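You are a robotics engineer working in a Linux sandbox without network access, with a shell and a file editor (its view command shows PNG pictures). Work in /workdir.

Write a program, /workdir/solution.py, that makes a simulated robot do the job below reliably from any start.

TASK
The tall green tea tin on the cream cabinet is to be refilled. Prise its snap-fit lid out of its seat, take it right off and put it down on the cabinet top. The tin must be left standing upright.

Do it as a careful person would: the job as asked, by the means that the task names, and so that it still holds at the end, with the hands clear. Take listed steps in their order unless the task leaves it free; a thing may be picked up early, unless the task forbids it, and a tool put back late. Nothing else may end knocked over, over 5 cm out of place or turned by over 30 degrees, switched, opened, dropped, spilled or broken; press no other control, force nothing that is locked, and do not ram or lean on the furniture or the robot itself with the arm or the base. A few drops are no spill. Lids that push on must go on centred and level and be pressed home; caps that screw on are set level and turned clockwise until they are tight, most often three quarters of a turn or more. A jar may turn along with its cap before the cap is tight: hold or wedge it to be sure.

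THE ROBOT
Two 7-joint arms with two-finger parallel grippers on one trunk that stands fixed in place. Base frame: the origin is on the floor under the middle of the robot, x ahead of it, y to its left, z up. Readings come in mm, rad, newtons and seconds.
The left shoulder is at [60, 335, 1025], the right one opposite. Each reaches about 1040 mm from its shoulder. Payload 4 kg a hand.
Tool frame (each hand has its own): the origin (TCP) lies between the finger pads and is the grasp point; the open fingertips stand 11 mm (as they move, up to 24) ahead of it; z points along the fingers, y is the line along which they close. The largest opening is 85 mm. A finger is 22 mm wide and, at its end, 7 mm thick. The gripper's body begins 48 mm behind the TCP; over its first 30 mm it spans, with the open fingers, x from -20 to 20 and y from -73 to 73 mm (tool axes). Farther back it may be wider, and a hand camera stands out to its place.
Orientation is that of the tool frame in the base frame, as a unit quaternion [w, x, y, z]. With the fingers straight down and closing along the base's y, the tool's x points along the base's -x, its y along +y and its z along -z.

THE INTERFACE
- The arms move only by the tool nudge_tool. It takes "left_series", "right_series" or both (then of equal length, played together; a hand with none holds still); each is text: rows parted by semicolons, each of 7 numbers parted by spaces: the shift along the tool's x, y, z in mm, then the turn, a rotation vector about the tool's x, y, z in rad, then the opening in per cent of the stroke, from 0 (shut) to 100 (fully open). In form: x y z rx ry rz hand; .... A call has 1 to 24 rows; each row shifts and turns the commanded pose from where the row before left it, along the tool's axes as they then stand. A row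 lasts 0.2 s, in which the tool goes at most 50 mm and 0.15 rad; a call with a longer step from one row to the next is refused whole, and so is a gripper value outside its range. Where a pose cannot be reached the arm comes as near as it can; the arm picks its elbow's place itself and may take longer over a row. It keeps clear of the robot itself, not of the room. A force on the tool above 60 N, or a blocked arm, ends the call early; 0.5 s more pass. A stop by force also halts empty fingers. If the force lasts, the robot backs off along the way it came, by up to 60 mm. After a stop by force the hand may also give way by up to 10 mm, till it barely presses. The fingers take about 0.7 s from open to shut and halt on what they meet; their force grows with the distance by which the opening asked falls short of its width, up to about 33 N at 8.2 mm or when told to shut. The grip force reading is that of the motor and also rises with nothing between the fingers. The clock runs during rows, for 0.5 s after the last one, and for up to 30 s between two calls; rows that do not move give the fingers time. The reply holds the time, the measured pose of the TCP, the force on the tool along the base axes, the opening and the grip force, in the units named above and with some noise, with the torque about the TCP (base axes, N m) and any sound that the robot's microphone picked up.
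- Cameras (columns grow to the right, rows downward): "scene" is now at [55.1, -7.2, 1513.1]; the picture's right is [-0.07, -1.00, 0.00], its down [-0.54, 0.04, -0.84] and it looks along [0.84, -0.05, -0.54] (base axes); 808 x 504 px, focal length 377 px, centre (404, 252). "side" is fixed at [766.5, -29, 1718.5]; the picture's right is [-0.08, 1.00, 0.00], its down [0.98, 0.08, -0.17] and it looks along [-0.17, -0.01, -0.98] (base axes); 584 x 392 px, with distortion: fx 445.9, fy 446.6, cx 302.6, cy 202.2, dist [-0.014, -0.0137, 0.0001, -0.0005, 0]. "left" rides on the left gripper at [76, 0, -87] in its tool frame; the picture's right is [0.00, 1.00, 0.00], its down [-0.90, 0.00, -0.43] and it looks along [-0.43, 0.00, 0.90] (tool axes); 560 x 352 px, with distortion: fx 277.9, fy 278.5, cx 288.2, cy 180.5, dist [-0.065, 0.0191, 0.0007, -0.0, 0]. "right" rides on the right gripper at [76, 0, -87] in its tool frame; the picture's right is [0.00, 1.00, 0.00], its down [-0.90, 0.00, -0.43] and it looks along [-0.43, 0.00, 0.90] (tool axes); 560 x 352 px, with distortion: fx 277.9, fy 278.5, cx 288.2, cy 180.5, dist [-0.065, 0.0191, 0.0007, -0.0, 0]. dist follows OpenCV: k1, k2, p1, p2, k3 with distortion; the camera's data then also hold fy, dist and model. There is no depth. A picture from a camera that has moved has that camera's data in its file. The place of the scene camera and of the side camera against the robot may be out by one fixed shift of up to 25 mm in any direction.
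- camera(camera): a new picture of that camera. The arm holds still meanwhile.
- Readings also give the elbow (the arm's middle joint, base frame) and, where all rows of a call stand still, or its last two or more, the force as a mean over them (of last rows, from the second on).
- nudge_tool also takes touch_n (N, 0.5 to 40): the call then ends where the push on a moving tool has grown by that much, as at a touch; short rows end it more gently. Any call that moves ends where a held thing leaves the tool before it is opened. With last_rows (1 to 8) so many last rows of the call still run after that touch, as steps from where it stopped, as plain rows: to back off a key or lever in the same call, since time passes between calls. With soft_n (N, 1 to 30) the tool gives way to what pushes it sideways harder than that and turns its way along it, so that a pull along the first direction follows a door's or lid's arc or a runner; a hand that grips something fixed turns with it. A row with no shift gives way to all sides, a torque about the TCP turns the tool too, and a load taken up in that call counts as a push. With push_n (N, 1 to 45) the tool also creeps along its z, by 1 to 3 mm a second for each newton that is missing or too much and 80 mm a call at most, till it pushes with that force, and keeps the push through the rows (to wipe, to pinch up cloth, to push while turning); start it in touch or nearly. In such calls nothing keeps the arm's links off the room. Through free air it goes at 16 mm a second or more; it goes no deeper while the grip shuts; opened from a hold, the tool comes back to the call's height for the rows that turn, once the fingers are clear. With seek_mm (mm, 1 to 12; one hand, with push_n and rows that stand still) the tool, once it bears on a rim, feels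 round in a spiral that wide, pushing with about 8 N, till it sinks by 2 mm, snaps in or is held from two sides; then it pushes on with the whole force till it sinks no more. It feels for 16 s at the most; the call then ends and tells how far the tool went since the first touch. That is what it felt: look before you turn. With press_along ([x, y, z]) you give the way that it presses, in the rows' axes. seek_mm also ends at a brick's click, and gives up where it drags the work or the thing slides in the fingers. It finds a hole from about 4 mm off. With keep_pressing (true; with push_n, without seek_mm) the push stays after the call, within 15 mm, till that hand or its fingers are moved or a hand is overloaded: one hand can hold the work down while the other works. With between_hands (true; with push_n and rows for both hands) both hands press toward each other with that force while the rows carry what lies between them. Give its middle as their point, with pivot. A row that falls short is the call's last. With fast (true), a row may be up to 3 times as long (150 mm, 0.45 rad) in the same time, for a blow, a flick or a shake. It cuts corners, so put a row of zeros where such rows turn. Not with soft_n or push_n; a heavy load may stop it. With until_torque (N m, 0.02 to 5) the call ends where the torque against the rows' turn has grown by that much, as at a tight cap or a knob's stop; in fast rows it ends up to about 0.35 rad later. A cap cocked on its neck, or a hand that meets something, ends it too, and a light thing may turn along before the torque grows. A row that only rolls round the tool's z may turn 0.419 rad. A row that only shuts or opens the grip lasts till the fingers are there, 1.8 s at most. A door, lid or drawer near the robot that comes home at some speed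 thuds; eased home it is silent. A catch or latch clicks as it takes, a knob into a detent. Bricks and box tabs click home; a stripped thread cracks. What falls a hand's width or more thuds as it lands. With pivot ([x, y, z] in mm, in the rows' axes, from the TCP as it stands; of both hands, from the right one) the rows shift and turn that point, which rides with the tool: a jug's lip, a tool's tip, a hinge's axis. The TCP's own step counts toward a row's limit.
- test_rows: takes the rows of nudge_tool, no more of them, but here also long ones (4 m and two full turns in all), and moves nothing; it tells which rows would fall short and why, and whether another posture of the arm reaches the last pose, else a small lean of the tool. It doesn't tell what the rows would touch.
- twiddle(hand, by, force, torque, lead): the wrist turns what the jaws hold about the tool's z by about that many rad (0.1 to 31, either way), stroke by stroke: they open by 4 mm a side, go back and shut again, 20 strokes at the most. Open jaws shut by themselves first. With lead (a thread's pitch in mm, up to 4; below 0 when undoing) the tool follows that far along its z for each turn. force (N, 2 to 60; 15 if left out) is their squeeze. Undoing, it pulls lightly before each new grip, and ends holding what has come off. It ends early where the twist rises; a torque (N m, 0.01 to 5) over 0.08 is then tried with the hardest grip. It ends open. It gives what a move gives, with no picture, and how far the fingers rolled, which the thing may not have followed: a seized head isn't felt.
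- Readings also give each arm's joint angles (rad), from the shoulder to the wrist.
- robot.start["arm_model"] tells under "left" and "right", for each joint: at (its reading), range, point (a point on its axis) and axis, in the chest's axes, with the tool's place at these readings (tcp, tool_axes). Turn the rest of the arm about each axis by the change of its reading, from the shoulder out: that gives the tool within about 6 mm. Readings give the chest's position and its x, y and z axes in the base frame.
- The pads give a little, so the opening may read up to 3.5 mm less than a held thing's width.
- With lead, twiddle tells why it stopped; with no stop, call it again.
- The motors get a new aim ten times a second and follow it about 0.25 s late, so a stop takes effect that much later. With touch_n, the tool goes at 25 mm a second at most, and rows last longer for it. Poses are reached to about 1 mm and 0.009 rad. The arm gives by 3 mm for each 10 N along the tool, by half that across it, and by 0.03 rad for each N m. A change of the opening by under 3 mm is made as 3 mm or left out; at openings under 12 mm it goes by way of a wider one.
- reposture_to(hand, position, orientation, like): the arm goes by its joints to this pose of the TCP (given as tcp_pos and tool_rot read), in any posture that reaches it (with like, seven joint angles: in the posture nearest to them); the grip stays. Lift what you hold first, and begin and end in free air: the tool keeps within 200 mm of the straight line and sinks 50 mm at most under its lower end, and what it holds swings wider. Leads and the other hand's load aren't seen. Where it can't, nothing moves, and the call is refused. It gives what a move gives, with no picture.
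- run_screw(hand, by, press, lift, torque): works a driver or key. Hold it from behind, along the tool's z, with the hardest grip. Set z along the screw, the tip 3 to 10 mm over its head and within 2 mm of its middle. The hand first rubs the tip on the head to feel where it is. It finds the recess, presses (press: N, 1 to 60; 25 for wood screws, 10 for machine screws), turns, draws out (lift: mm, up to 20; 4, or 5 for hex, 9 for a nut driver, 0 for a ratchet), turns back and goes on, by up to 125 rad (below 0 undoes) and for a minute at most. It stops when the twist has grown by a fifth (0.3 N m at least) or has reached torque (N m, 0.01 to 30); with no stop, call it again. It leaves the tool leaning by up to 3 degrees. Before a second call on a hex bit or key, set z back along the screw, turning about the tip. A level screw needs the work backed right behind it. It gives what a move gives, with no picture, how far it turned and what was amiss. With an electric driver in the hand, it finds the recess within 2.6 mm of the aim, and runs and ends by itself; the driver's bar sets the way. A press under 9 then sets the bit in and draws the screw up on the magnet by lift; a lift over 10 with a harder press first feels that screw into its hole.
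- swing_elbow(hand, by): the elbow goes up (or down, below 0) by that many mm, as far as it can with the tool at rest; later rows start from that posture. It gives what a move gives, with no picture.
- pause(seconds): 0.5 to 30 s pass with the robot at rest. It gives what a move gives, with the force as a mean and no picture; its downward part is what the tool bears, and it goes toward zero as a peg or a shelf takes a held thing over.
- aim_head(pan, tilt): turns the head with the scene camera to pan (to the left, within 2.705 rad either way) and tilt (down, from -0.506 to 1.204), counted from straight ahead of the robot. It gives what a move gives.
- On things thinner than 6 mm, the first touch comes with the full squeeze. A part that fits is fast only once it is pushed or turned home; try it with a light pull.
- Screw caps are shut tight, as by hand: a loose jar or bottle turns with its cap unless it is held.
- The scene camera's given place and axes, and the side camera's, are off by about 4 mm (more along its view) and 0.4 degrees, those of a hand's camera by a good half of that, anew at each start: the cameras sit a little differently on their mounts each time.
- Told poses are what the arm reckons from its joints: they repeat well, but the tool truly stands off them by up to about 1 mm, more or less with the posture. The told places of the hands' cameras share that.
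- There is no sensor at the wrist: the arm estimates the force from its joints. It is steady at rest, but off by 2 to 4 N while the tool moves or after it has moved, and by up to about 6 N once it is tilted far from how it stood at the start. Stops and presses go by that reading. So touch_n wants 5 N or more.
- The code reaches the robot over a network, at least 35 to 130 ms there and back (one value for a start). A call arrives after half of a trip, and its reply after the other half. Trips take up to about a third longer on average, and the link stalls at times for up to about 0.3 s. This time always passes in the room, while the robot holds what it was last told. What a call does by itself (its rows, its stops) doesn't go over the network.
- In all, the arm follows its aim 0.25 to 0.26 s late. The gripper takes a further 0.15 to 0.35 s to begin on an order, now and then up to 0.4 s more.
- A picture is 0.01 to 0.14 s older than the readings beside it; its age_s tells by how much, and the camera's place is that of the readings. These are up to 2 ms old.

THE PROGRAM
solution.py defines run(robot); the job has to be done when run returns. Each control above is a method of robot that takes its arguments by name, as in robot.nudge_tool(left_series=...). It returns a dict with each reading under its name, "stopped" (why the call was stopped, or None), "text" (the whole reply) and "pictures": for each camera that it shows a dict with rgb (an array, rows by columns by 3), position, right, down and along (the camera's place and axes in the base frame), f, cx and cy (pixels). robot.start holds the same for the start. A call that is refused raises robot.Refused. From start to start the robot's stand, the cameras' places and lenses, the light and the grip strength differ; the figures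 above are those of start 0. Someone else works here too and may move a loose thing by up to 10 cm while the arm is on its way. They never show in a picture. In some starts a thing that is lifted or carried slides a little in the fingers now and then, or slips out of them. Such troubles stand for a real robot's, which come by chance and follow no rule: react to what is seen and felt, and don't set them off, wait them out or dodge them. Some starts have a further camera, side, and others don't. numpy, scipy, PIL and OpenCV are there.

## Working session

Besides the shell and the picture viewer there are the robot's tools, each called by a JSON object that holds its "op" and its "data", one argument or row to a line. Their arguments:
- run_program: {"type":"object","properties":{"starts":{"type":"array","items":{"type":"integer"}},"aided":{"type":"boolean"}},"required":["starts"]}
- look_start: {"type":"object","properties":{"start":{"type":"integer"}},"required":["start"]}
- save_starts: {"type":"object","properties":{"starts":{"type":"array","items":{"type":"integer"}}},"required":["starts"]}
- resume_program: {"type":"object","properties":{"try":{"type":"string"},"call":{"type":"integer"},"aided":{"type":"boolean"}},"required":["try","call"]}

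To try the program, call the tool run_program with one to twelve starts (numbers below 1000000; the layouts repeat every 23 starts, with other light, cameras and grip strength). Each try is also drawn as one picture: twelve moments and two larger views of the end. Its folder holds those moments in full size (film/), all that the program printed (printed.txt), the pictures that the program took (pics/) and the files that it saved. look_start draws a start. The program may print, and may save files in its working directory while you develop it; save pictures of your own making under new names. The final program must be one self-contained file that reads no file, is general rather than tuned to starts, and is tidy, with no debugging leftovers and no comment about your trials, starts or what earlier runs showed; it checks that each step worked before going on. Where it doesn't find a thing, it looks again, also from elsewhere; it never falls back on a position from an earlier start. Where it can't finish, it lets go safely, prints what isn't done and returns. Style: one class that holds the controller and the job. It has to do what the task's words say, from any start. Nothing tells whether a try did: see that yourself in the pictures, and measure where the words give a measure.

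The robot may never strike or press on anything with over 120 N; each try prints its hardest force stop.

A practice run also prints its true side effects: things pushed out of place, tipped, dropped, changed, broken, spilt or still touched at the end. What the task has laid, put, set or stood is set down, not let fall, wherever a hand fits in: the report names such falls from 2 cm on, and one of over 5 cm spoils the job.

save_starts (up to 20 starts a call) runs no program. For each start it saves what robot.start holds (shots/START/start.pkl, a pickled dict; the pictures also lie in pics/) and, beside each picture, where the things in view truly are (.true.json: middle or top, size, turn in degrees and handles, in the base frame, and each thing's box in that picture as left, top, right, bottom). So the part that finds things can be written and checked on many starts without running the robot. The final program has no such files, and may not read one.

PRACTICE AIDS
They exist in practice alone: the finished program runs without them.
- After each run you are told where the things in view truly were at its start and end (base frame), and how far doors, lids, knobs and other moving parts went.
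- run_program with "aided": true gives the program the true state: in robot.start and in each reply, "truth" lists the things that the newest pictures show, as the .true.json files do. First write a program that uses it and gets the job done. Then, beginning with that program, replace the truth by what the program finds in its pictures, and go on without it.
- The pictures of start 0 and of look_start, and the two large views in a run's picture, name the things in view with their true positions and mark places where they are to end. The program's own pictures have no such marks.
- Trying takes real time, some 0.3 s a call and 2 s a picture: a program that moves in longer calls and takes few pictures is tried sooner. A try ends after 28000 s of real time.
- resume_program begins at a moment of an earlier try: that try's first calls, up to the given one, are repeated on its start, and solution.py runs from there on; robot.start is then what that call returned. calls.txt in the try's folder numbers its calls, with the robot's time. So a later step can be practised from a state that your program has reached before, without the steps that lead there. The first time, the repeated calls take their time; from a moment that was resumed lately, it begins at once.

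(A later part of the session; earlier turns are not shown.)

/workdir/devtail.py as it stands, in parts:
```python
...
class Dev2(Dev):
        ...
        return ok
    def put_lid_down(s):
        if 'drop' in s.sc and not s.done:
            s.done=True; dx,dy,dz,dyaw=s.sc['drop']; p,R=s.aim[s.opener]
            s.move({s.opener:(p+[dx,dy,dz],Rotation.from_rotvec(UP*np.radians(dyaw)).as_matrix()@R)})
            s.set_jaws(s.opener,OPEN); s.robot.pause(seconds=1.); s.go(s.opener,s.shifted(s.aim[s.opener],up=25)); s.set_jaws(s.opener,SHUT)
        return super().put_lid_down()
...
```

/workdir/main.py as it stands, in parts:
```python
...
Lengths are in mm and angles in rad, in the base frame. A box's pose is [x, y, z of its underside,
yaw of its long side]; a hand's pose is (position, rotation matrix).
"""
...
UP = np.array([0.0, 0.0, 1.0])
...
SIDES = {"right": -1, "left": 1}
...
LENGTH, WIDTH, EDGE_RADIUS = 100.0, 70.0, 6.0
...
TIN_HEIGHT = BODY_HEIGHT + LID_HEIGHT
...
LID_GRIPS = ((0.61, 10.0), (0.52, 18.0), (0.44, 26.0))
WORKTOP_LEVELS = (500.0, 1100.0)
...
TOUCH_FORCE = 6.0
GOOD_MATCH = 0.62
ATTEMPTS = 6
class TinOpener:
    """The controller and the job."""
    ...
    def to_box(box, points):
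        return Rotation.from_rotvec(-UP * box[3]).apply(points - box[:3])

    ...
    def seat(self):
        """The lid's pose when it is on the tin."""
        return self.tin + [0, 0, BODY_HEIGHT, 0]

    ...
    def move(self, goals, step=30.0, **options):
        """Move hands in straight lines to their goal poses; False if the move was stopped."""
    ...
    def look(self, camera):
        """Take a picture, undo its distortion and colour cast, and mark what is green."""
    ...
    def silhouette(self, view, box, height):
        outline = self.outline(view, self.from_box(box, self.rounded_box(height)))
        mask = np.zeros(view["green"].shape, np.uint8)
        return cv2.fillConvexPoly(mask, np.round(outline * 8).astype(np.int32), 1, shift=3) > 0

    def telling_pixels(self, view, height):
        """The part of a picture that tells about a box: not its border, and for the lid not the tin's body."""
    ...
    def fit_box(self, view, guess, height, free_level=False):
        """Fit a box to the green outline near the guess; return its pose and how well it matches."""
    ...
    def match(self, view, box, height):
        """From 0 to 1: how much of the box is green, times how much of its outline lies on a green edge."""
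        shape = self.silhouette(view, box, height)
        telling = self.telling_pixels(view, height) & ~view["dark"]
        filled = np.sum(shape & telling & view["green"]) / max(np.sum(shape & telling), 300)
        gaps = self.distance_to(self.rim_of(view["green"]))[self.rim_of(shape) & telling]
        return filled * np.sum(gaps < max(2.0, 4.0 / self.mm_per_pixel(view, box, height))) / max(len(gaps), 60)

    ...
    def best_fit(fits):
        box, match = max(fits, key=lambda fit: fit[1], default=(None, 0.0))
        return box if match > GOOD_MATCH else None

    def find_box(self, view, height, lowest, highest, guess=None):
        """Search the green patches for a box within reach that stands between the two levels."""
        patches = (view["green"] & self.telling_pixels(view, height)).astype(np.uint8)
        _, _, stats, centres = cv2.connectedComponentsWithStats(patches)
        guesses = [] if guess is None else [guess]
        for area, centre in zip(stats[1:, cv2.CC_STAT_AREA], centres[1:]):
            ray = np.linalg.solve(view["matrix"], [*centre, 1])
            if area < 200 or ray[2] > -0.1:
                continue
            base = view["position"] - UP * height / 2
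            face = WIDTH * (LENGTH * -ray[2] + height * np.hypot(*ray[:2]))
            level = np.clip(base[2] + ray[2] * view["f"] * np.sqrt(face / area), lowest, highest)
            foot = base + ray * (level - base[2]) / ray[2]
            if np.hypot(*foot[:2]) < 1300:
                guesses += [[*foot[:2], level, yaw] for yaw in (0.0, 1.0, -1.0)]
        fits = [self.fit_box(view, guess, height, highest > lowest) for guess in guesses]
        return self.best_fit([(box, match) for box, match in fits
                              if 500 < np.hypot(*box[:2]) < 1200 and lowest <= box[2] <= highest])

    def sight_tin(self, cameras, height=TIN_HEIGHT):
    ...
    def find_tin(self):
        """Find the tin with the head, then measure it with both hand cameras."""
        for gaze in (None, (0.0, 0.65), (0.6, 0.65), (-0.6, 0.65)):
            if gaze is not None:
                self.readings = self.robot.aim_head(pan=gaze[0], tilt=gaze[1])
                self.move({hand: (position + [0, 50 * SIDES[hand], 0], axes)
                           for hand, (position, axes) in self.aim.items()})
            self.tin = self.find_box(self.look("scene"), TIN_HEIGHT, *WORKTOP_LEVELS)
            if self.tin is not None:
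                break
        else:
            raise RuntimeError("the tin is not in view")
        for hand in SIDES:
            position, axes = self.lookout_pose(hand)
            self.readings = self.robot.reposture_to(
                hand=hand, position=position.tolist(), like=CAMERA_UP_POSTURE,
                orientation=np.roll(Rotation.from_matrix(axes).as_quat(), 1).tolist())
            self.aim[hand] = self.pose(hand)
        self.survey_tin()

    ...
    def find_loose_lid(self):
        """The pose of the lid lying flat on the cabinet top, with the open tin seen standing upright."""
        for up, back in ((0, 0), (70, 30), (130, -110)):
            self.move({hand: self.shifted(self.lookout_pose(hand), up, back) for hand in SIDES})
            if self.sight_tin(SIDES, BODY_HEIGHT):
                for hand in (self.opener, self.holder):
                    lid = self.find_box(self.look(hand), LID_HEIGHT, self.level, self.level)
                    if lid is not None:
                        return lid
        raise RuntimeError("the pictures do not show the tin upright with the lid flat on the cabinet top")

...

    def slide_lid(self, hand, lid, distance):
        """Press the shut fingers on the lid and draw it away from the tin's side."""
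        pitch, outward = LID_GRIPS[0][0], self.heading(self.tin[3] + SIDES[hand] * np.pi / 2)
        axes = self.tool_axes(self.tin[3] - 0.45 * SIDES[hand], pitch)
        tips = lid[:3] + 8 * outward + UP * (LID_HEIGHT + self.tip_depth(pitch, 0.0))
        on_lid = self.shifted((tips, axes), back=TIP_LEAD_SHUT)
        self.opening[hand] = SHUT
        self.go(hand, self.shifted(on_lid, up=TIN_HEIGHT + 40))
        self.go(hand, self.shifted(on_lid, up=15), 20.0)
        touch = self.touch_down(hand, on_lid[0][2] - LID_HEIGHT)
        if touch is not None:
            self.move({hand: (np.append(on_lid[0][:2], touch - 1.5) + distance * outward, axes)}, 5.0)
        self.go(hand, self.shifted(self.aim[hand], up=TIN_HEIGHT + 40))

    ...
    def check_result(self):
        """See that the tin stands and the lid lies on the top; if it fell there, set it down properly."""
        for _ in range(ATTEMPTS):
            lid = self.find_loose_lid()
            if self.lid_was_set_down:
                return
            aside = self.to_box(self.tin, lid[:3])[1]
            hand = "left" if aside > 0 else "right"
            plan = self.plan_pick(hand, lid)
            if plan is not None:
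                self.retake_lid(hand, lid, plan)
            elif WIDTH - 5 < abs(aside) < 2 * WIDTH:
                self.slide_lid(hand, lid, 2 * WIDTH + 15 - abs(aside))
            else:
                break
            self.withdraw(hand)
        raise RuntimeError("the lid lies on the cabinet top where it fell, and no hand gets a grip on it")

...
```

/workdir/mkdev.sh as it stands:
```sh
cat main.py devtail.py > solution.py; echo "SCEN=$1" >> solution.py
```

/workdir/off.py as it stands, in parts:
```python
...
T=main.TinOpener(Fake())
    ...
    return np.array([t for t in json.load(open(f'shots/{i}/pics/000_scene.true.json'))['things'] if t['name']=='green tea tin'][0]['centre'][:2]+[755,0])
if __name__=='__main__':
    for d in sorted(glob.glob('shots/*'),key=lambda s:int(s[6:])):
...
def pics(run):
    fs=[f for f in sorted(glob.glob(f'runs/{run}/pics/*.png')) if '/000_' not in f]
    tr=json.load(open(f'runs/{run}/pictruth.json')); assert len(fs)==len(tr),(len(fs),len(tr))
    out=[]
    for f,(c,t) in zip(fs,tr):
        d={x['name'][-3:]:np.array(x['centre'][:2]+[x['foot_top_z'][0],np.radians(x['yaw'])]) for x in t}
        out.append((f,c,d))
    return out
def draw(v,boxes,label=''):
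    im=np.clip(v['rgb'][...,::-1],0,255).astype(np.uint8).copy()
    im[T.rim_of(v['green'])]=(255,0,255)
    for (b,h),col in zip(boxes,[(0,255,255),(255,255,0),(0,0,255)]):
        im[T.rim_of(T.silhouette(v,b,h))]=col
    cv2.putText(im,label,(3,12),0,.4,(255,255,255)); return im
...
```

View /workdir/pics/m.png

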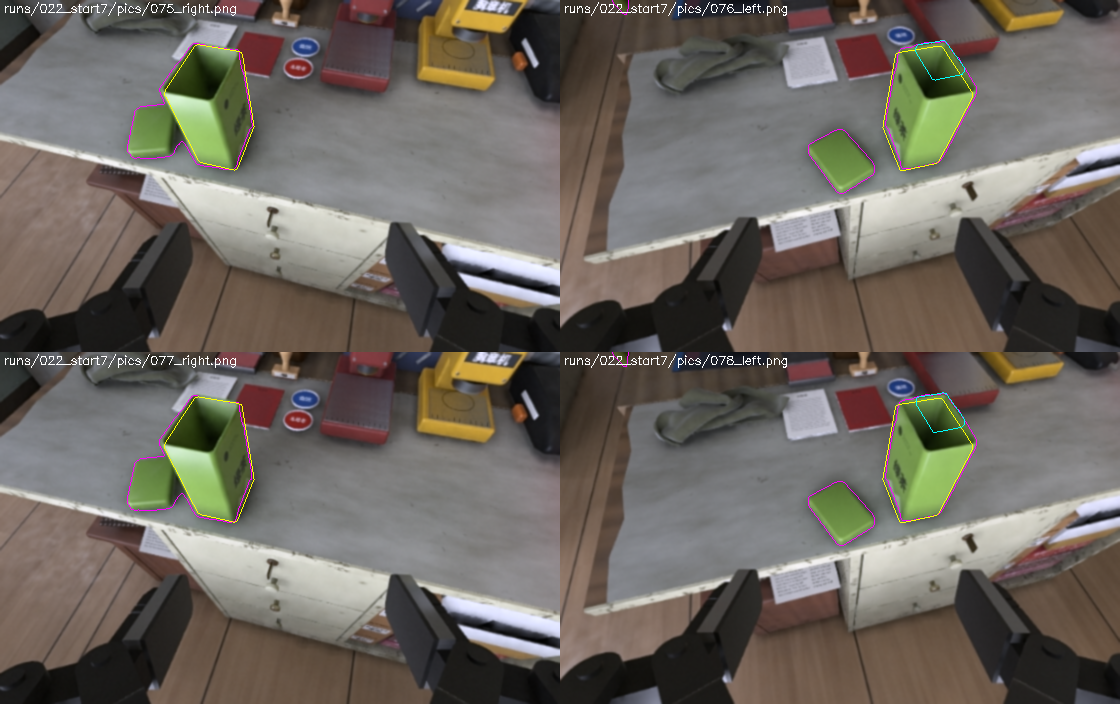

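```bash
cd /workdir && cat > t10.py <<'E'
from off import *
P=pics('022_start7')
print([ (f[-13:],c) for f,c,d in P[-8:]])
ims=[]
for f,c,d in P[-8:]:
    v=T.look(f); T.tin=np.array([887.1,-55.3,754.2,np.radians(-1.1)])
    allf=[]; T.best_fit=lambda f:(allf.extend(f),main.TinOpener.best_fit(f))[1]
    b=T.find_box(v,18.,754.2,754.2)
    print(f[-13:],d['lid'],T.fit_box(v,d['lid'],18.))
    for bb,m in sorted(allf,key=lambda x:-x[1])[:4]: print('    ',bb,round(m,2))
E
python3 t10.py
```

```text
[('049_right.png', 'right'), ('059_right.png', 'right'), ('/060_left.png', 'left'), ('061_right.png', 'right'), ('075_right.png', 'right'), ('/076_left.png', 'left'), ('077_right.png', 'right'), ('/078_left.png', 'left')]
049_right.png [881.    49.   755.     0.35] (array([885.14,  45.72, 755.  ,   0.54]), np.float64(0.7156727828746177))
     [1031.61  -44.82  754.2    -1.56] 0.87
     [1031.61  -44.82  754.2    -1.56] 0.87
     [1016.38  -29.72  754.2    -0.01] 0.74
     [885.44  45.87 754.2    0.55] 0.71
059_right.png [881.    49.   755.     0.35] (array([875.9 ,  53.1 , 755.  ,   0.35]), np.float64(0.6922713529856387))
     [876.25  53.71 754.2    0.35] 0.69
     [876.25  53.71 754.2    0.35] 0.69
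     [867.19  34.58 754.2   -1.25] 0.65
/060_left.png [881.    49.   755.     0.35] (array([881.14,  45.38, 755.  ,   0.35]), np.float64(0.6201243938435589))
     [1095.09 -177.88  754.2     1.57] 0.87
     [1095.11 -177.84  754.2     1.57] 0.87
     [1080.6  -193.84  754.2     0.03] 0.87
     [881.5   45.27 754.2    0.35] 0.59
061_right.png [881.    49.   755.     0.35] (array([876.09,  53.19, 755.  ,   0.35]), np.float64(0.6933912960851387))
     [876.44  53.82 754.2    0.35] 0.69
     [876.44  53.82 754.2    0.35] 0.69
     [867.33  34.65 754.2   -1.24] 0.66
075_right.png [881.    75.   755.     0.35] (array([875.45,  78.65, 755.  ,   0.36]), np.float64(0.5459114722234039))
     [875.79  79.32 754.2    0.36] 0.54
     [875.79  79.32 754.2    0.36] 0.54
     [867.07  60.19 754.2   -1.22] 0.48
     [1069.14   74.86  754.2    -0.07] 0.45
/076_left.png [881.    75.   755.     0.35] (array([881.22,  71.31, 755.  ,   0.36]), np.float64(0.6402172858667183))
     [1094.98 -176.67  754.2    -1.56] 0.9
     [1094.98 -176.67  754.2    -1.56] 0.9
     [1081.88 -192.27  754.2     0.03] 0.87
     [881.59  71.25 754.2    0.36] 0.63
077_right.png [881.    75.   755.     0.35] (array([875.6 ,  78.8 , 755.  ,   0.36]), np.float64(0.5425313160891492))
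     [875.94  79.47 754.2    0.36] 0.54
     [875.94  79.47 754.2    0.36] 0.54
     [867.22  60.34 754.2   -1.23] 0.49
     [1017.99   77.86  754.2    -0.03] 0.36
/078_left.png [881.    75.   755.     0.35] (array([881.18,  71.33, 755.  ,   0.36]), np.float64(0.6466198017668605))
     [1094.8  -176.96  754.2    -1.56] 0.92
     [1094.8  -176.96  754.2    -1.56] 0.92
     [1080.77 -192.45  754.2     0.02] 0.88
     [881.55  71.26 754.2    0.36] 0.6
```

```bash
cd /workdir && cat > t11.py <<'E'
from off import *
import os
def cases():
    out=[]
    for d in sorted(glob.glob('runs/01[6-9]_*')+glob.glob('runs/02*')):
        try: P=pics(os.path.basename(d))
        except Exception as e: continue
        for f,c,t in P:
            if c!='scene' and 'lid' in t and 'tin' in t and t['lid'][2]<760:
                p=json.load(open(f.replace('.png','.json')))
                if p['position'][2]>1100 and abs(p['position'][1]-t['tin'][1])>100: out.append((f,c,t))
    return out
if __name__=='__main__':
    rows=[]
    for f,c,t in cases():
        v=T.look(f); tin,m=T.fit_box(v,t['tin'],155.); T.tin=tin+[0,3*(1 if c=='right' else -1),0,0]*np.array(1)
        own=(t['lid'][1]>t['tin'][1])==(c=='left')
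        allf=[]; T.best_fit=lambda f:(allf.extend(f),main.TinOpener.best_fit(f))[1]
        T.find_box(v,18.,755.,755.)
        ok=lambda b: np.linalg.norm(b[:2]-t['lid'][:2])<15 and abs(b[3]-t['lid'][3])<.2
        good=max([m for b,m in allf if ok(b)],default=0); bad=max([m for b,m in allf if not ok(b)],default=0)
        rows.append((own,good,bad,f))
    pickle.dump(rows,open('t11.pkl','wb'))
    for own in (True,False):
        r=[x for x in rows if x[0]==own]; g=np.array([x[1] for x in r]); b=np.array([x[2] for x in r])
        print('own side' if own else 'far side',len(r),'good pct',np.percentile(g,[0,5,25,50]),'bad',np.percentile(b,[50,75,95,100]),'wrong wins',int(np.sum((b>g)&(b>main.GOOD_MATCH))),'missed',int(np.sum(g<=main.GOOD_MATCH)))
        for x in sorted(r,key=lambda x:x[1]-x[2])[:5]: print('   ',round(x[1],2),round(x[2],2),x[3])
E
time python3 t11.py
cat > t10.py <<'E'
from off import *
P=pics('022_start7')
f,c,d=P[-1]; v=T.look(f); T.tin=np.array([887.1,-55.3,754.2,np.radians(-1.1)])
b,m=T.fit_box(v,d['lid'],18.)
im=draw(v,[(T.tin,155.),(b,18.)]); raw=np.clip(v['rgb'][...,::-1],0,255).astype(np.uint8)
cv2.imwrite('pics/m.png',cv2.resize(np.hstack([im[20:210,230:430],raw[20:210,230:430]]),None,fx=3,fy=3,interpolation=cv2.INTER_NEAREST))
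E
python3 t10.py
```

```text
own side 101 good pct [0.   0.64 0.84 0.91] bad [0.   0.   0.36 0.71] wrong wins 2 missed 4
    0 0.71 runs/022_start6/pics/062_right.png
    0 0.7 runs/022_start6/pics/060_right.png
    0.65 0.57 runs/021_start9/pics/058_right.png
    0.62 0.47 runs/022_start7/pics/060_left.png
    0.7 0.36 runs/021_start11/pics/061_left.png
far side 57 good pct [0.   0.43 0.6  0.64] bad [0.   0.46 0.68 0.76] wrong wins 1 missed 22
    0 0.66 runs/021_start8/pics/059_left.png
    0 0.55 runs/021_start8/pics/082_left.png
    0 0.52 runs/022_start6/pics/061_left.png
    0.55 0.56 runs/017_start14/pics/058_left.png
    0.77 0.76 runs/021_start9/pics/059_left.png
real	0m22.435s
user	0m22.016s
sys	0m0.542s
```

View /workdir/pics/m.png

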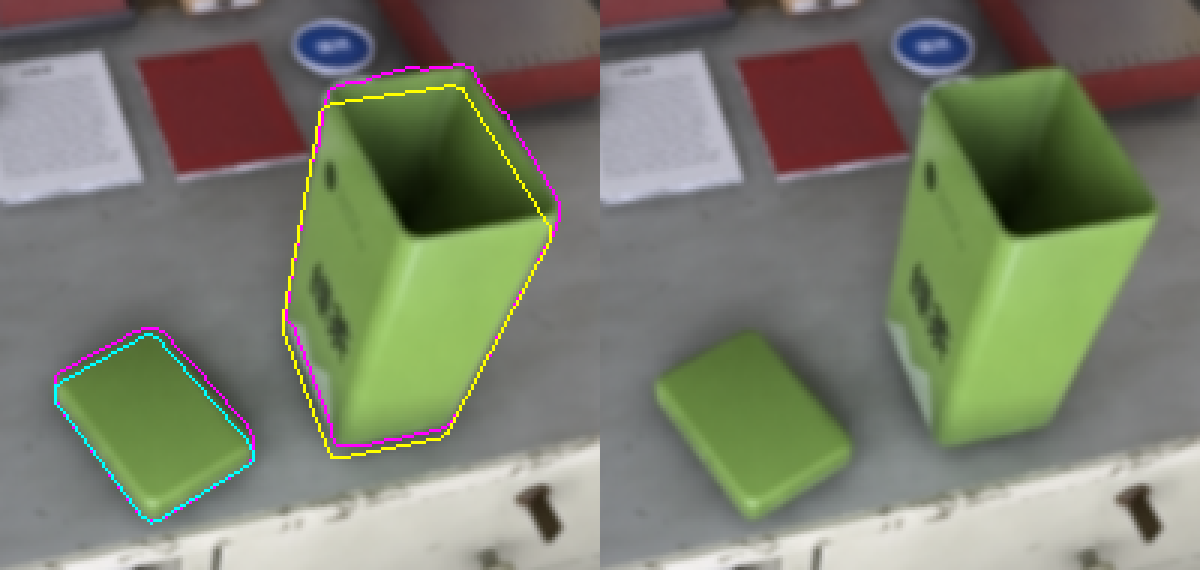

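```bash
cd /workdir && python3 - <<'E'
s=open('main.py').read()
def rep(a,b):
    global s
    assert s.count(a)==1,(a,s.count(a)); s=s.replace(a,b)
rep("max(2.0, 4.0 / self.mm_per_pixel","max(2.0, 5.5 / self.mm_per_pixel")
rep('''        """Search the green patches for a box within reach that stands between the two levels."""
        patches = (view["green"] & self.telling_pixels(view, height)).astype(np.uint8)
        _, _, stats, centres = cv2.connectedComponentsWithStats(patches)
''','''        """Search the green patches for a box in plain view and within reach that stands between the two levels."""
        telling = self.telling_pixels(view, height)

        def plausible(box):
            shape = self.silhouette(view, box, height)
            return (500 < np.hypot(*box[:2]) < 1200 and lowest <= box[2] <= highest
                    and np.sum(shape & telling) > 0.7 * np.sum(shape))

        _, _, stats, centres = cv2.connectedComponentsWithStats((view["green"] & telling).astype(np.uint8))
''')
rep('''        return self.best_fit([(box, match) for box, match in fits
                              if 500 < np.hypot(*box[:2]) < 1200 and lowest <= box[2] <= highest])
''','''        return self.best_fit([(box, match) for box, match in fits if plausible(box)])
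''')
rep('''    def slide_lid(self, hand, lid, distance):''','''    def slide_lid(self, hand, lid):''')
rep("pitch, outward = LID_GRIPS[0][0],","pitch, outward = LID_GRIPS[-1][0],")
rep("touch - 1.5) + distance * outward","touch - 1.5) + 55 * outward")
rep("self.slide_lid(hand, lid, 2 * WIDTH + 15 - abs(aside))","self.slide_lid(hand, lid)")
rep("tips = lid[:3] + 8 * outward + UP","tips = lid[:3] + 4 * outward + UP")
open('main.py','w').write(s)
E
python3 t11.py; python3 off.py | cut -c1-110
```

```text
own side 101 good pct [0.   0.81 0.99 1.  ] bad [0.   0.   0.36 0.61] wrong wins 0 missed 4
    0 0.24 runs/022_start6/pics/060_right.png
    0 0.24 runs/022_start6/pics/062_right.png
    0.91 0.61 runs/021_start9/pics/058_right.png
    0.85 0.51 runs/022_start7/pics/060_left.png
    0.84 0.37 runs/021_start11/pics/063_left.png
far side 57 good pct [0.   0.   0.65 0.71] bad [0.   0.42 0.57 0.71] wrong wins 1 missed 13
    0 0.71 runs/021_start8/pics/059_left.png
    0 0.61 runs/021_start8/pics/082_left.png
    0 0.48 runs/016_start0/pics/079_left.png
    0 0.47 runs/016_start0/pics/081_left.png
    0 0.45 runs/017_start0/pics/058_left.png
0 (array([-26.57,  -8.1 ,  15.99,  -0.  ]), np.float64(0.99)) other 0 0.27 {None, 'radial'}
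1 (array([-22.35,  10.44,  27.13,   0.02]), np.float64(0.98)) other 0 0.17 {None, 'radial'}
2 (array([-16.2 ,   2.99,  43.71,   0.01]), np.float64(0.98)) other 0.6 0.3 {None, 'radial'}
3 (array([-12.13, -11.07,  22.45,  -0.03]), np.float64(0.99)) other 0.65 0.27 {None, 'radial'}
4 (array([-12.96,   7.93,  17.61,   0.03]), np.float64(0.99)) other 0.5 0.3 {None, 'radial'}
5 (array([-28.23,   3.85,  35.82,  -0.02]), np.float64(0.98)) other 0.35 0.27 {None, 'radial'}
6 (array([-8.84, -7.6 , 26.14, -0.  ]), np.float64(0.99)) other 0.59 0.38 {None, 'radial'}
7 (array([-25.7 ,  -4.9 ,  16.2 ,   0.04]), np.float64(0.99)) other 0.28 0.3 {None, 'radial'}
8 (array([-46.57,  -4.11,  22.76,  -0.01]), np.float64(0.99)) other 0 0.26 {None, 'radial'}
9 (array([-21.94,  10.45,  26.88,   0.05]), np.float64(0.98)) other 0.16 0.28 {None, 'radial'}
10 (array([-21.38,  -5.35,  10.75,  -0.04]), np.float64(0.99)) other 0.32 0.39 {None, 'radial'}
11 (array([-18.05,  15.2 ,  14.64,   0.05]), np.float64(0.98)) other 0.79 0.28 {None, 'radial'}
12 (array([-21.9 ,  15.22,  17.22,  -0.01]), np.float64(0.99)) other 0 0.15 {None, 'radial'}
13 (array([-39.73,  12.54,  38.29,   0.01]), np.float64(0.99)) other 0.48 0.39 {None, 'radial'}
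14 (array([-19.29,  -1.08,  19.3 ,  -0.  ]), np.float64(0.99)) other 0 0.16 {None, 'radial'}
15 (array([-30.07, -16.88,  34.46,  -0.07]), np.float64(0.99)) other 0 0.25 {None, 'radial'}
16 (array([-10.2 ,  -0.13,  28.49,  -0.05]), np.float64(0.99)) other 0.24 0.35 {None, 'radial'}
17 (array([-11.65,  11.17,  29.4 ,   0.  ]), np.float64(0.99)) other 0.35 0.28 {None, 'radial'}
18 (array([-30.46, -12.81,  36.88,  -0.01]), np.float64(0.99)) other 0 0.25 {None, 'radial'}
19 (array([-15.28, -11.99,  19.61,  -0.05]), np.float64(0.99)) other 0.38 0.15 {None, 'radial'}
20 (array([-35.74,  -9.01,  25.88,  -0.09]), np.float64(0.98)) other 0 0.25 {None, 'radial'}
21 (array([-13.32,  13.11,  15.29,  -0.02]), np.float64(0.99)) other 0 0.26 {None, 'radial'}
22 (array([-24.04,  16.42,  22.66,  -0.03]), np.float64(0.99)) other 0.2 0.38 {None, 'radial'}
```

```bash
cd /workdir && cat t6.py; cat > t12.py <<'E'
from off import *
import os
rows=[]; on=[]
for d in sorted(glob.glob('runs/01[6-9]_*')+glob.glob('runs/02*')):
    try: P=pics(os.path.basename(d))
    except Exception as e: continue
    for f,c,t in P:
        if c=='scene' or 'tin' not in t or 'lid' not in t: continue
        v=T.look(f); seated=np.linalg.norm(t['lid'][:3]-t['tin'][:3]-[0,0,155])<4
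        over=abs(v['position'][1]-t['tin'][1])<60 and v['position'][2]>1050 
        if seated or not over:
            b,m=T.fit_box(v,t['tin'],173. if seated else 155.,True); rows.append((m,f,seated,over))
        if over and f[-13:-10]>'025' :
            T.tin=t['tin']; fits=[]
            for aside,yaw in main.product((0.,-20.,20.),(0.,-.4,.4)):
                lid,m=T.fit_box(v,T.seat()+[0,aside,0,yaw],18.)
                px=v['rgb'][T.silhouette(v,lid,18.),1]
                if len(px): dim,br=np.percentile(px,(20,80)); fits.append((round(m,2),round(dim/br,2)))
            on.append((t['lid'][2]>900,max(fits),max([x for x in fits if x[1]>.4],default=None),f))
rows.sort(); print(len(rows)); [print(round(r[0],2),*r[1:]) for r in rows[:14]]
for x in sorted(on,key=lambda x:(x[0],x[1])): 
    if not x[0] or x[1][0]<.95: print(x[0],[float(a) for a in x[1]],x[2] and [float(a) for a in x[2]],x[3])
E
python3 t12.py | cut -c1-150
```

```text
from off import *
R=[]
for run in sorted(glob.glob(sys.argv[1])):
    P=pics(run[5:])
    for k,(f,c,d) in enumerate(P):
        if 'tin' not in d or c=='scene': continue
        closed='lid' not in d and k<9 or 'lid' in d and d['lid'][2]>880
        if not closed and k<len(P)-3: continue
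        h=173. if closed else 155.
        v=T.look(f); b,m=T.fit_box(v,d['tin']+[3,3,3,.03],h,True); R.append((m,run[5:],k,f,b,h))
R.sort(key=lambda r:r[0]); ims=[]; seen=set()
for m,run,k,f,b,h in R:
    if (run,k<3,k>8) in seen or k in(7,8): continue
    seen.add((run,k<3,k>8)); ims.append(draw(T.look(f),[(b,h)],f'{run} {k} {m:.2f}'))
    if len(ims)==6: break
sheet(ims,3); print([round(r[0],2) for r in R[:20]])
587
0.7 runs/021_start11/pics/067_left.png False False
0.8 runs/020_start4/pics/054_right.png True True
0.8 runs/018_start21/pics/017_right.png True True
0.8 runs/018_start19/pics/057_right.png True True
0.8 runs/016_start4/pics/021_right.png True True
0.8 runs/018_start19/pics/020_right.png True True
0.81 runs/016_start4/pics/017_right.png True True
0.81 runs/016_start6/pics/049_right.png False False
0.81 runs/018_start19/pics/058_right.png True True
0.81 runs/018_start19/pics/054_right.png True True
0.81 runs/018_start19/pics/093_right.png False False
0.81 runs/018_start19/pics/017_right.png True True
0.81 runs/016_start4/pics/020_right.png True True
0.81 runs/020_start21/pics/055_left.png True True
False [0.1, 0.15] [0.03, 0.41] runs/020_start1/pics/079_right.png
False [0.28, 0.15] None runs/022_start7/pics/049_right.png
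False [0.37, 0.15] None runs/021_start8/pics/048_right.png
False [0.39, 0.17] None runs/017_start15/pics/047_right.png
False [0.44, 0.18] None runs/017_start0/pics/047_right.png
False [0.56, 0.24] None runs/016_start0/pics/048_right.png
False [0.57, 0.16] [0.06, 0.65] runs/020_start3/pics/081_right.png
False [0.61, 0.25] None runs/022_start13/pics/049_right.png
False [0.67, 0.23] None runs/016_start0/pics/061_right.png
False [0.69, 0.13] [0.01, 0.5] runs/022_start9/pics/048_right.png
False [0.71, 0.22] None runs/022_start6/pics/050_right.png
False [0.72, 0.13] None runs/021_start9/pics/048_right.png
False [0.73, 0.21] [0.47, 0.51] runs/022_start11/pics/050_right.png
False [0.75, 0.21] None runs/021_start11/pics/050_right.png
```

```bash
cd /workdir && python3 - <<'E'
s=open('main.py').read()
def rep(a,b):
    global s
    assert s.count(a)==1,(a,s.count(a)); s=s.replace(a,b)
rep("GOOD_MATCH = 0.62","GOOD_MATCH = 0.66")
rep('''        for gaze in (None, (0.0, 0.65), (0.6, 0.65), (-0.6, 0.65)):
            if gaze is not None:
                self.readings = self.robot.aim_head(pan=gaze[0], tilt=gaze[1])
                self.move({hand: (position + [0, 50 * SIDES[hand], 0], axes)
                           for hand, (position, axes) in self.aim.items()})
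            self.tin = self.find_box(self.look("scene"), TIN_HEIGHT, *WORKTOP_LEVELS)
            if self.tin is not None:
                break
''','''        for pan, needed in ((None, 0.9), (0.0, 0.85), (0.5, 0.8), (-0.5, 0.8), (0.0, GOOD_MATCH)):
            if pan is not None:
                self.readings = self.robot.aim_head(pan=pan, tilt=0.65)
                self.move({hand: (position + [0, 40 * SIDES[hand], 0], axes)
                           for hand, (position, axes) in self.aim.items()})
            view = self.look("scene")
            self.tin = self.find_box(view, TIN_HEIGHT, *WORKTOP_LEVELS)
            if self.tin is not None and self.match(view, self.tin, TIN_HEIGHT) > needed:
                break
''')
rep('''        """Find the tin with the head, then measure it with both hand cameras."""''','''        """Find the tin with the head, moving the arms out of its view if need be; then measure it from near."""''')
rep('''                    if lid is not None:
                        return lid
''','''                    if lid is not None and self.to_box(self.tin, lid[:3])[1] * SIDES[hand] > -WIDTH / 2:
                        return lid
''')
open('main.py','w').write(s)
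E
```

```text
(no output)
```

{"op": "save_starts", "data": {
  "starts": [500,501,502,503,504,505,506,507,508,509,510,511,512,513,514,515,516,517,518,519]
}}

```text
shots/500: start.pkl, pics/000_scene.true.json, pics/000_right.true.json, pics/000_left.true.json, pics/000_side.true.json
shots/501: start.pkl, pics/000_scene.true.json, pics/000_right.true.json, pics/000_left.true.json, pics/000_side.true.json
shots/502: start.pkl, pics/000_scene.true.json, pics/000_right.true.json, pics/000_left.true.json, pics/000_side.true.json
shots/503: start.pkl, pics/000_scene.true.json, pics/000_right.true.json, pics/000_left.true.json, pics/000_side.true.json
shots/504: start.pkl, pics/000_scene.true.json, pics/000_right.true.json, pics/000_left.true.json, pics/000_side.true.json
shots/505: start.pkl, pics/000_scene.true.json, pics/000_right.true.json, pics/000_left.true.json, pics/000_side.true.json
shots/506: start.pkl, pics/000_scene.true.json, pics/000_right.true.json, pics/000_left.true.json, pics/000_side.true.json
shots/507: start.pkl, pics/000_scene.true.json, pics/000_right.true.json, pics/000_left.true.json, pics/000_side.true.json
shots/508: start.pkl, pics/000_scene.true.json, pics/000_right.true.json, pics/000_left.true.json, pics/000_side.true.json
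shots/509: start.pkl, pics/000_scene.true.json, pics/000_right.true.json, pics/000_left.true.json, pics/000_side.true.json
shots/510: start.pkl, pics/000_scene.true.json, pics/000_right.true.json, pics/000_left.true.json, pics/000_side.true.json
shots/511: start.pkl, pics/000_scene.true.json, pics/000_right.true.json, pics/000_left.true.json, pics/000_side.true.json
shots/512: start.pkl, pics/000_scene.true.json, pics/000_right.true.json, pics/000_left.true.json, pics/000_side.true.json
shots/513: start.pkl, pics/000_scene.true.json, pics/000_right.true.json, pics/000_left.true.json, pics/000_side.true.json
shots/514: start.pkl, pics/000_scene.true.json, pics/000_right.true.json, pics/000_left.true.json, pics/000_side.true.json
shots/515: start.pkl, pics/000_scene.true.json, pics/000_right.true.json, pics/000_left.true.json, pics/000_side.true.json
shots/516: start.pkl, pics/000_scene.true.json, pics/000_right.true.json, pics/000_left.true.json, pics/000_side.true.json
shots/517: start.pkl, pics/000_scene.true.json, pics/000_right.true.json, pics/000_left.true.json, pics/000_side.true.json
shots/518: start.pkl, pics/000_scene.true.json, pics/000_right.true.json, pics/000_left.true.json, pics/000_side.true.json
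shots/519: start.pkl, pics/000_scene.true.json, pics/000_right.true.json, pics/000_left.true.json, pics/000_side.true.json
```

```bash
cd /workdir && grep -n "needed" main.py && python3 off.py | tail -20 | sed 's/np.float64//; s/array//; s/{None.*//' | cut -c1-90; python3 - <<'E'
import pickle,json
for i in range(500,520):
    s=pickle.load(open(f'/workdir/shots/{i}/start.pkl','rb'))
    t=[t for t in json.load(open(f'/workdir/shots/{i}/pics/000_scene.true.json'))['things'] if t['name']=='green tea tin'][0]
    print(i,i%23,s['left_tcp_pos'],s['right_tcp_pos'],t['centre'],t['yaw'])
E
```

```text
374:        for pan, needed in ((None, 0.9), (0.0, 0.85), (0.5, 0.8), (-0.5, 0.8), (0.0, GOOD_MATCH)):
381:            if self.tin is not None and self.match(view, self.tin, TIN_HEIGHT) > needed:
500 (([-22.67,  13.92,  31.44,  -0.03]), (0.99)) other 0.38 0.24 
501 (([-19.  ,  -4.71,  20.28,  -0.06]), (0.99)) other 0.22 0.25 
502 (([ 3.46,  5.38, 18.43, -0.02]), (0.99)) other 0.33 0.26 
503 (([-21.84,  14.53,  24.88,  -0.02]), (0.98)) other 0.22 0.32 
504 (([-31.8 ,  10.92,  22.13,   0.01]), (0.99)) other 0.51 0.4 
505 (([-9.92,  7.07, 32.11, -0.04]), (0.99)) other 0.39 0.29 
506 (([-11.68,  -6.92,  28.02,   0.  ]), (0.99)) other 0.41 0.17 
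507 (([-28.3 ,  -4.33,  28.27,  -0.02]), (0.98)) other 0 0.27 
508 (([-30.77,  -7.39,  36.82,   0.01]), (0.99)) other 0.35 0.26 
509 (([-16.37,  13.56,  22.52,  -0.  ]), (0.99)) other 0.62 0.37 
510 (([-24.69,  11.6 ,  15.7 ,   0.02]), (0.99)) other 0.81 0.25 
511 (([-24.58,  -7.99,  26.73,   0.06]), (0.99)) other 0.42 0.29 
512 (([-25.64, -15.45,  21.31,   0.  ]), (0.99)) other 0.4 0.25 
513 (([-4.81, 11.65, 19.06,  0.02]), (0.99)) other 0 0.15 
514 (([-13.02, -11.94,  26.  ,  -0.07]), (0.98)) other 0 0.27 
515 (([-35.34,   5.93,  27.6 ,  -0.01]), (0.99)) other 0.59 0.37 
516 (([-31.43, -13.29,  23.07,  -0.09]), (0.98)) other 0.7 0.16 
517 (([-37.54,   9.09,  30.15,  -0.01]), (0.99)) other 0.15 0.25 
518 (([-33.11,  13.45,  23.6 ,  -0.05]), (0.99)) other 0 0.26 
519 (([-36.31, -11.34,  28.57,   0.03]), (0.98)) other 0.16 0.26 
500 17 [423.7, 178.6, 1096.9] [478.3, -258.8, 1070.6] [890.0, 0.0, 832.0] 0.0
501 18 [416.0, 195.7, 1144.5] [490.4, -235.1, 1051.2] [890.0, 0.0, 832.0] 0.0
502 19 [436.8, 143.2, 1080.8] [426.6, -171.6, 1079.3] [890.0, 0.0, 832.0] 0.0
503 20 [416.6, 196.5, 1089.9] [433.2, -152.1, 1099.4] [890.0, 0.0, 832.0] 0.0
504 21 [427.0, 170.2, 1131.7] [428.9, -166.1, 1150.0] [890.0, 0.0, 832.0] 0.0
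505 22 [429.0, 164.9, 1112.4] [429.4, -163.6, 1125.0] [890.0, 0.0, 832.0] 0.0
506 0 [429.7, 163.2, 1097.3] [438.7, -136.9, 1116.9] [840.0, 0.0, 832.0] 0.0
507 1 [439.1, 137.4, 1053.6] [415.4, -197.8, 1098.0] [890.0, -50.0, 832.0] 0.0
508 2 [437.5, 141.3, 1108.2] [414.2, -199.1, 1106.7] [890.0, 0.0, 832.0] 0.0
509 3 [482.3, 250.0, 1044.2] [431.4, -157.6, 1062.9] [840.0, 0.0, 832.0] 0.0
510 4 [421.8, 183.3, 1109.0] [418.1, -191.5, 1126.0] [890.0, -50.0, 832.0] 0.0
511 5 [478.6, 257.3, 1057.9] [415.9, -196.0, 1093.6] [890.0, 0.0, 832.0] 0.0
512 6 [425.2, 175.3, 1065.2] [418.4, -191.6, 1132.0] [840.0, 0.0, 832.0] 0.0
513 7 [439.4, 136.3, 1112.4] [407.6, -213.1, 1127.3] [890.0, -50.0, 832.0] 0.0
514 8 [432.5, 156.7, 1053.0] [408.1, -211.7, 1095.7] [890.0, 0.0, 832.0] 0.0
515 9 [435.1, 148.9, 1113.8] [392.8, -238.7, 1133.5] [890.0, -50.0, 832.0] 0.0
516 10 [424.5, 177.2, 1080.2] [431.6, -156.5, 1082.1] [890.0, 0.0, 832.0] 0.0
517 11 [439.7, 134.1, 1103.2] [428.6, -166.1, 1085.3] [890.0, -50.0, 832.0] 0.0
518 12 [434.7, 150.5, 1061.1] [504.6, -202.1, 1055.0] [890.0, 0.0, 832.0] 0.0
519 13 [418.7, 190.3, 1102.5] [432.6, -156.3, 1111.7] [890.0, 0.0, 832.0] 0.0
```

```bash
cd /workdir && python3 - <<'E'
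d=open('devtail.py').read()
d=d.replace('''    def put_lid_down(s):
''','''    nscene=0
    def look(s,camera):
        v=super().look(camera)
        if camera=='scene':
            s.nscene+=1
            if s.nscene<=s.sc.get('blind',0): v['green'][:]=False
        return v
    def carry(s,goal):
        r=super().carry(goal)
        if s.sc.get('fail')=='carry': raise RuntimeError('test')
        return r
    def put_lid_down(s):
''')
open('devtail.py','w').write(d)
E
sh mkdev.sh "{9:dict(drop=(0,-80,0,0)),7:dict(drop=(10,85,0,0)),11:dict(drop=(20,-95,0,-15)),12:dict(blind=4),14:dict(fail='carry'),15:dict(drop=(15,-88,0,0))}"
```

```text
(no output)
```

{"op": "run_program", "data": {
  "starts": [9,7,11,12,14,15],
  "aided": true
}}

```text
start 9: the program ran to its end; ended at 110 s after 69 calls; force stops 0; side effects: none; picture: runs/024_start9/film.png
truly, at the start (base frame, mm): green tea tin middle [890.0, -50.0, 832.0], turned 0.0 degrees
truly, at the end (base frame, mm): 
truly, parts that move: cream cabinet top drawer key turns from 0 (shut) to 90 (open) degrees: -0 at the start, -0 to -0 on the way, -0 at the end; cream cabinet top drawer slides from 0 (shut) to 285 (open) mm: 0 at the start, 0 to 0 on the way, 0 at the end; seal embosser ram slides from -1 (shut) to 31 (open) mm: -1 at the start, -1 to -1 on the way, -1 at the end; seal embosser lever turns from 0 (shut) to 70 (open) degrees: 0 at the start, 0 to 0 on the way, 0 at the end; badge press ram slides from -1 (shut) to 31 (open) mm: -1 at the start, -1 to -1 on the way, -1 at the end; cream cabinet middle drawer slides from 0 (shut) to 285 (open) mm: 0 at the start, 0 to 0 on the way, 0 at the end
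The lid slipped out of the fingers.
Done: the tin stands open and its lid lies on the cabinet top.

start 7: the program ran to its end; ended at 130 s after 84 calls; force stops 0; side effects: none; picture: runs/024_start7/film.png
truly, at the start (base frame, mm): green tea tin middle [890.0, -50.0, 832.0], turned 0.0 degrees
truly, at the end (base frame, mm): green tea tin middle [891.0, -51.0, 832.0], turned 0.0 degrees; cream cabinet top drawer key middle [821.0, -148.0, 684.0], turned to -0.0 degrees (shut 0.0, open 90.0); green tea tin lid middle [971.0, 203.0, 764.0], turned 1.0 degrees
truly, parts that move: cream cabinet top drawer key turns from 0 (shut) to 90 (open) degrees: -0 at the start, -0 to -0 on the way, -0 at the end; cream cabinet top drawer slides from 0 (shut) to 285 (open) mm: 0 at the start, 0 to 0 on the way, 0 at the end; seal embosser ram slides from -1 (shut) to 31 (open) mm: -1 at the start, -1 to -1 on the way, -1 at the end; seal embosser lever turns from 0 (shut) to 70 (open) degrees: 0 at the start, 0 to 0 on the way, 0 at the end
The lid slipped out of the fingers.
Done: the tin stands open and its lid lies on the cabinet top.

start 11: the program ran to its end; ended at 129 s after 82 calls; force stops 0; side effects: none; picture: runs/024_start11/film.png
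truly, at the start (base frame, mm): green tea tin middle [890.0, -50.0, 832.0], turned 0.0 degrees
truly, at the end (base frame, mm): green tea tin middle [891.0, -51.0, 832.0], turned 0.0 degrees; green tea tin lid middle [934.0, -228.0, 764.0], turned 1.0 degrees; cream cabinet top drawer key middle [821.0, -148.0, 684.0], turned to -0.0 degrees (shut 0.0, open 90.0)
truly, parts that move: cream cabinet top drawer key turns from 0 (shut) to 90 (open) degrees: -0 at the start, -0 to -0 on the way, -0 at the end; cream cabinet top drawer slides from 0 (shut) to 285 (open) mm: 0 at the start, 0 to 0 on the way, 0 at the end; seal embosser ram slides from -1 (shut) to 31 (open) mm: -1 at the start, -1 to -1 on the way, -1 at the end; seal embosser lever turns from 0 (shut) to 70 (open) degrees: 0 at the start, 0 to 0 on the way, 0 at the end; badge press ram slides from -1 (shut) to 31 (open) mm: -1 at the start, -1 to -1 on the way, -1 at the end; cream cabinet middle drawer slides from 0 (shut) to 285 (open) mm: 0 at the start, 0 to 0 on the way, 0 at the end; badge press lever turns from 0 (shut) to 70 (open) degrees: 0 at the start, 0 to 0 on the way, 0 at the end
The lid slipped out of the fingers.
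Done: the tin stands open and its lid lies on the cabinet top.

start 12: the program ran to its end; ended at 97 s after 59 calls; force stops 0; side effects: none; picture: runs/024_start12/film.png
truly, at the start (base frame, mm): green tea tin middle [890.0, 0.0, 832.0], turned 0.0 degrees
truly, at the end (base frame, mm): green tea tin middle [891.0, -1.0, 832.0], turned 0.0 degrees; green tea tin lid middle [932.0, -178.0, 764.0], turned 0.0 degrees; cream cabinet top drawer key middle [821.0, -98.0, 684.0], turned to -0.0 degrees (shut 0.0, open 90.0)
truly, parts that move: cream cabinet top drawer key turns from 0 (shut) to 90 (open) degrees: -0 at the start, -0 to -0 on the way, -0 at the end; cream cabinet top drawer slides from 0 (shut) to 285 (open) mm: 0 at the start, 0 to 0 on the way, 0 at the end; seal embosser ram slides from -1 (shut) to 31 (open) mm: -1 at the start, -1 to -1 on the way, -1 at the end; seal embosser lever turns from 0 (shut) to 70 (open) degrees: 0 at the start, 0 to 0 on the way, 0 at the end; badge press ram slides from -1 (shut) to 31 (open) mm: -1 at the start, -1 to -1 on the way, -1 at the end; badge press lever turns from 0 (shut) to 70 (open) degrees: 0 at the start, 0 to 0 on the way, 0 at the end; cream cabinet middle drawer slides from 0 (shut) to 285 (open) mm: 0 at the start, 0 to 0 on the way, 0 at the end
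Done: the tin stands open and its lid lies on the cabinet top.

start 14: the program ran to its end; ended at 97 s after 43 calls; force stops 0; side effects: none; picture: runs/024_start14/film.png
truly, at the start (base frame, mm): green tea tin middle [890.0, 0.0, 832.0], turned 0.0 degrees
truly, at the end (base frame, mm): green tea tin middle [892.0, 3.0, 832.0], turned 1.0 degrees; green tea tin lid middle [926.0, -175.0, 764.0], turned 1.0 degrees; cream cabinet top drawer key middle [821.0, -98.0, 684.0], turned to -0.0 degrees (shut 0.0, open 90.0)
truly, parts that move: cream cabinet top drawer key turns from 0 (shut) to 90 (open) degrees: -0 at the start, -0 to -0 on the way, -0 at the end; cream cabinet top drawer slides from 0 (shut) to 285 (open) mm: 0 at the start, 0 to 0 on the way, 0 at the end; seal embosser ram slides from -1 (shut) to 31 (open) mm: -1 at the start, -1 to -1 on the way, -1 at the end; seal embosser lever turns from 0 (shut) to 70 (open) degrees: 0 at the start, 0 to 0 on the way, 0 at the end; badge press ram slides from -1 (shut) to 31 (open) mm: -1 at the start, -1 to -1 on the way, -1 at the end; badge press lever turns from 0 (shut) to 70 (open) degrees: 0 at the start, 0 to 0 on the way, 0 at the end; cream cabinet middle drawer slides from 0 (shut) to 285 (open) mm: 0 at the start, 0 to 0 on the way, 0 at the end
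Stopped: test. Not done: prise the lid off and put it down, let go of the tin, make sure of lid and tin.

start 15: the program ran to its end; ended at 154 s after 99 calls; force stops 0; side effects: none; picture: runs/024_start15/film.png
truly, at the start (base frame, mm): green tea tin middle [890.0, 0.0, 832.0], turned 0.0 degrees; green tea tin lid middle [890.0, 0.0, 919.0], turned 0.0 degrees
truly, at the end (base frame, mm): green tea tin middle [891.0, 0.0, 832.0], turned 0.0 degrees; green tea tin lid middle [892.0, -180.0, 764.0], turned 1.0 degrees; cream cabinet top drawer key middle [821.0, -98.0, 684.0], turned to -0.0 degrees (shut 0.0, open 90.0)
truly, parts that move: cream cabinet top drawer key turns from 0 (shut) to 90 (open) degrees: -0 at the start, -0 to -0 on the way, -0 at the end; cream cabinet top drawer slides from 0 (shut) to 285 (open) mm: 0 at the start, 0 to 0 on the way, 0 at the end; seal embosser ram slides from -1 (shut) to 31 (open) mm: -1 at the start, -1 to -1 on the way, -1 at the end; seal embosser lever turns from 0 (shut) to 70 (open) degrees: 0 at the start, 0 to 0 on the way, 0 at the end; badge press ram slides from -1 (shut) to 31 (open) mm: -1 at the start, -1 to -1 on the way, -1 at the end; cream cabinet middle drawer slides from 0 (shut) to 285 (open) mm: 0 at the start, 0 to 0 on the way, 0 at the end
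The lid slipped out of the fingers.
The lid slipped out of the fingers.
Done: the tin stands open and its lid lies on the cabinet top.
```

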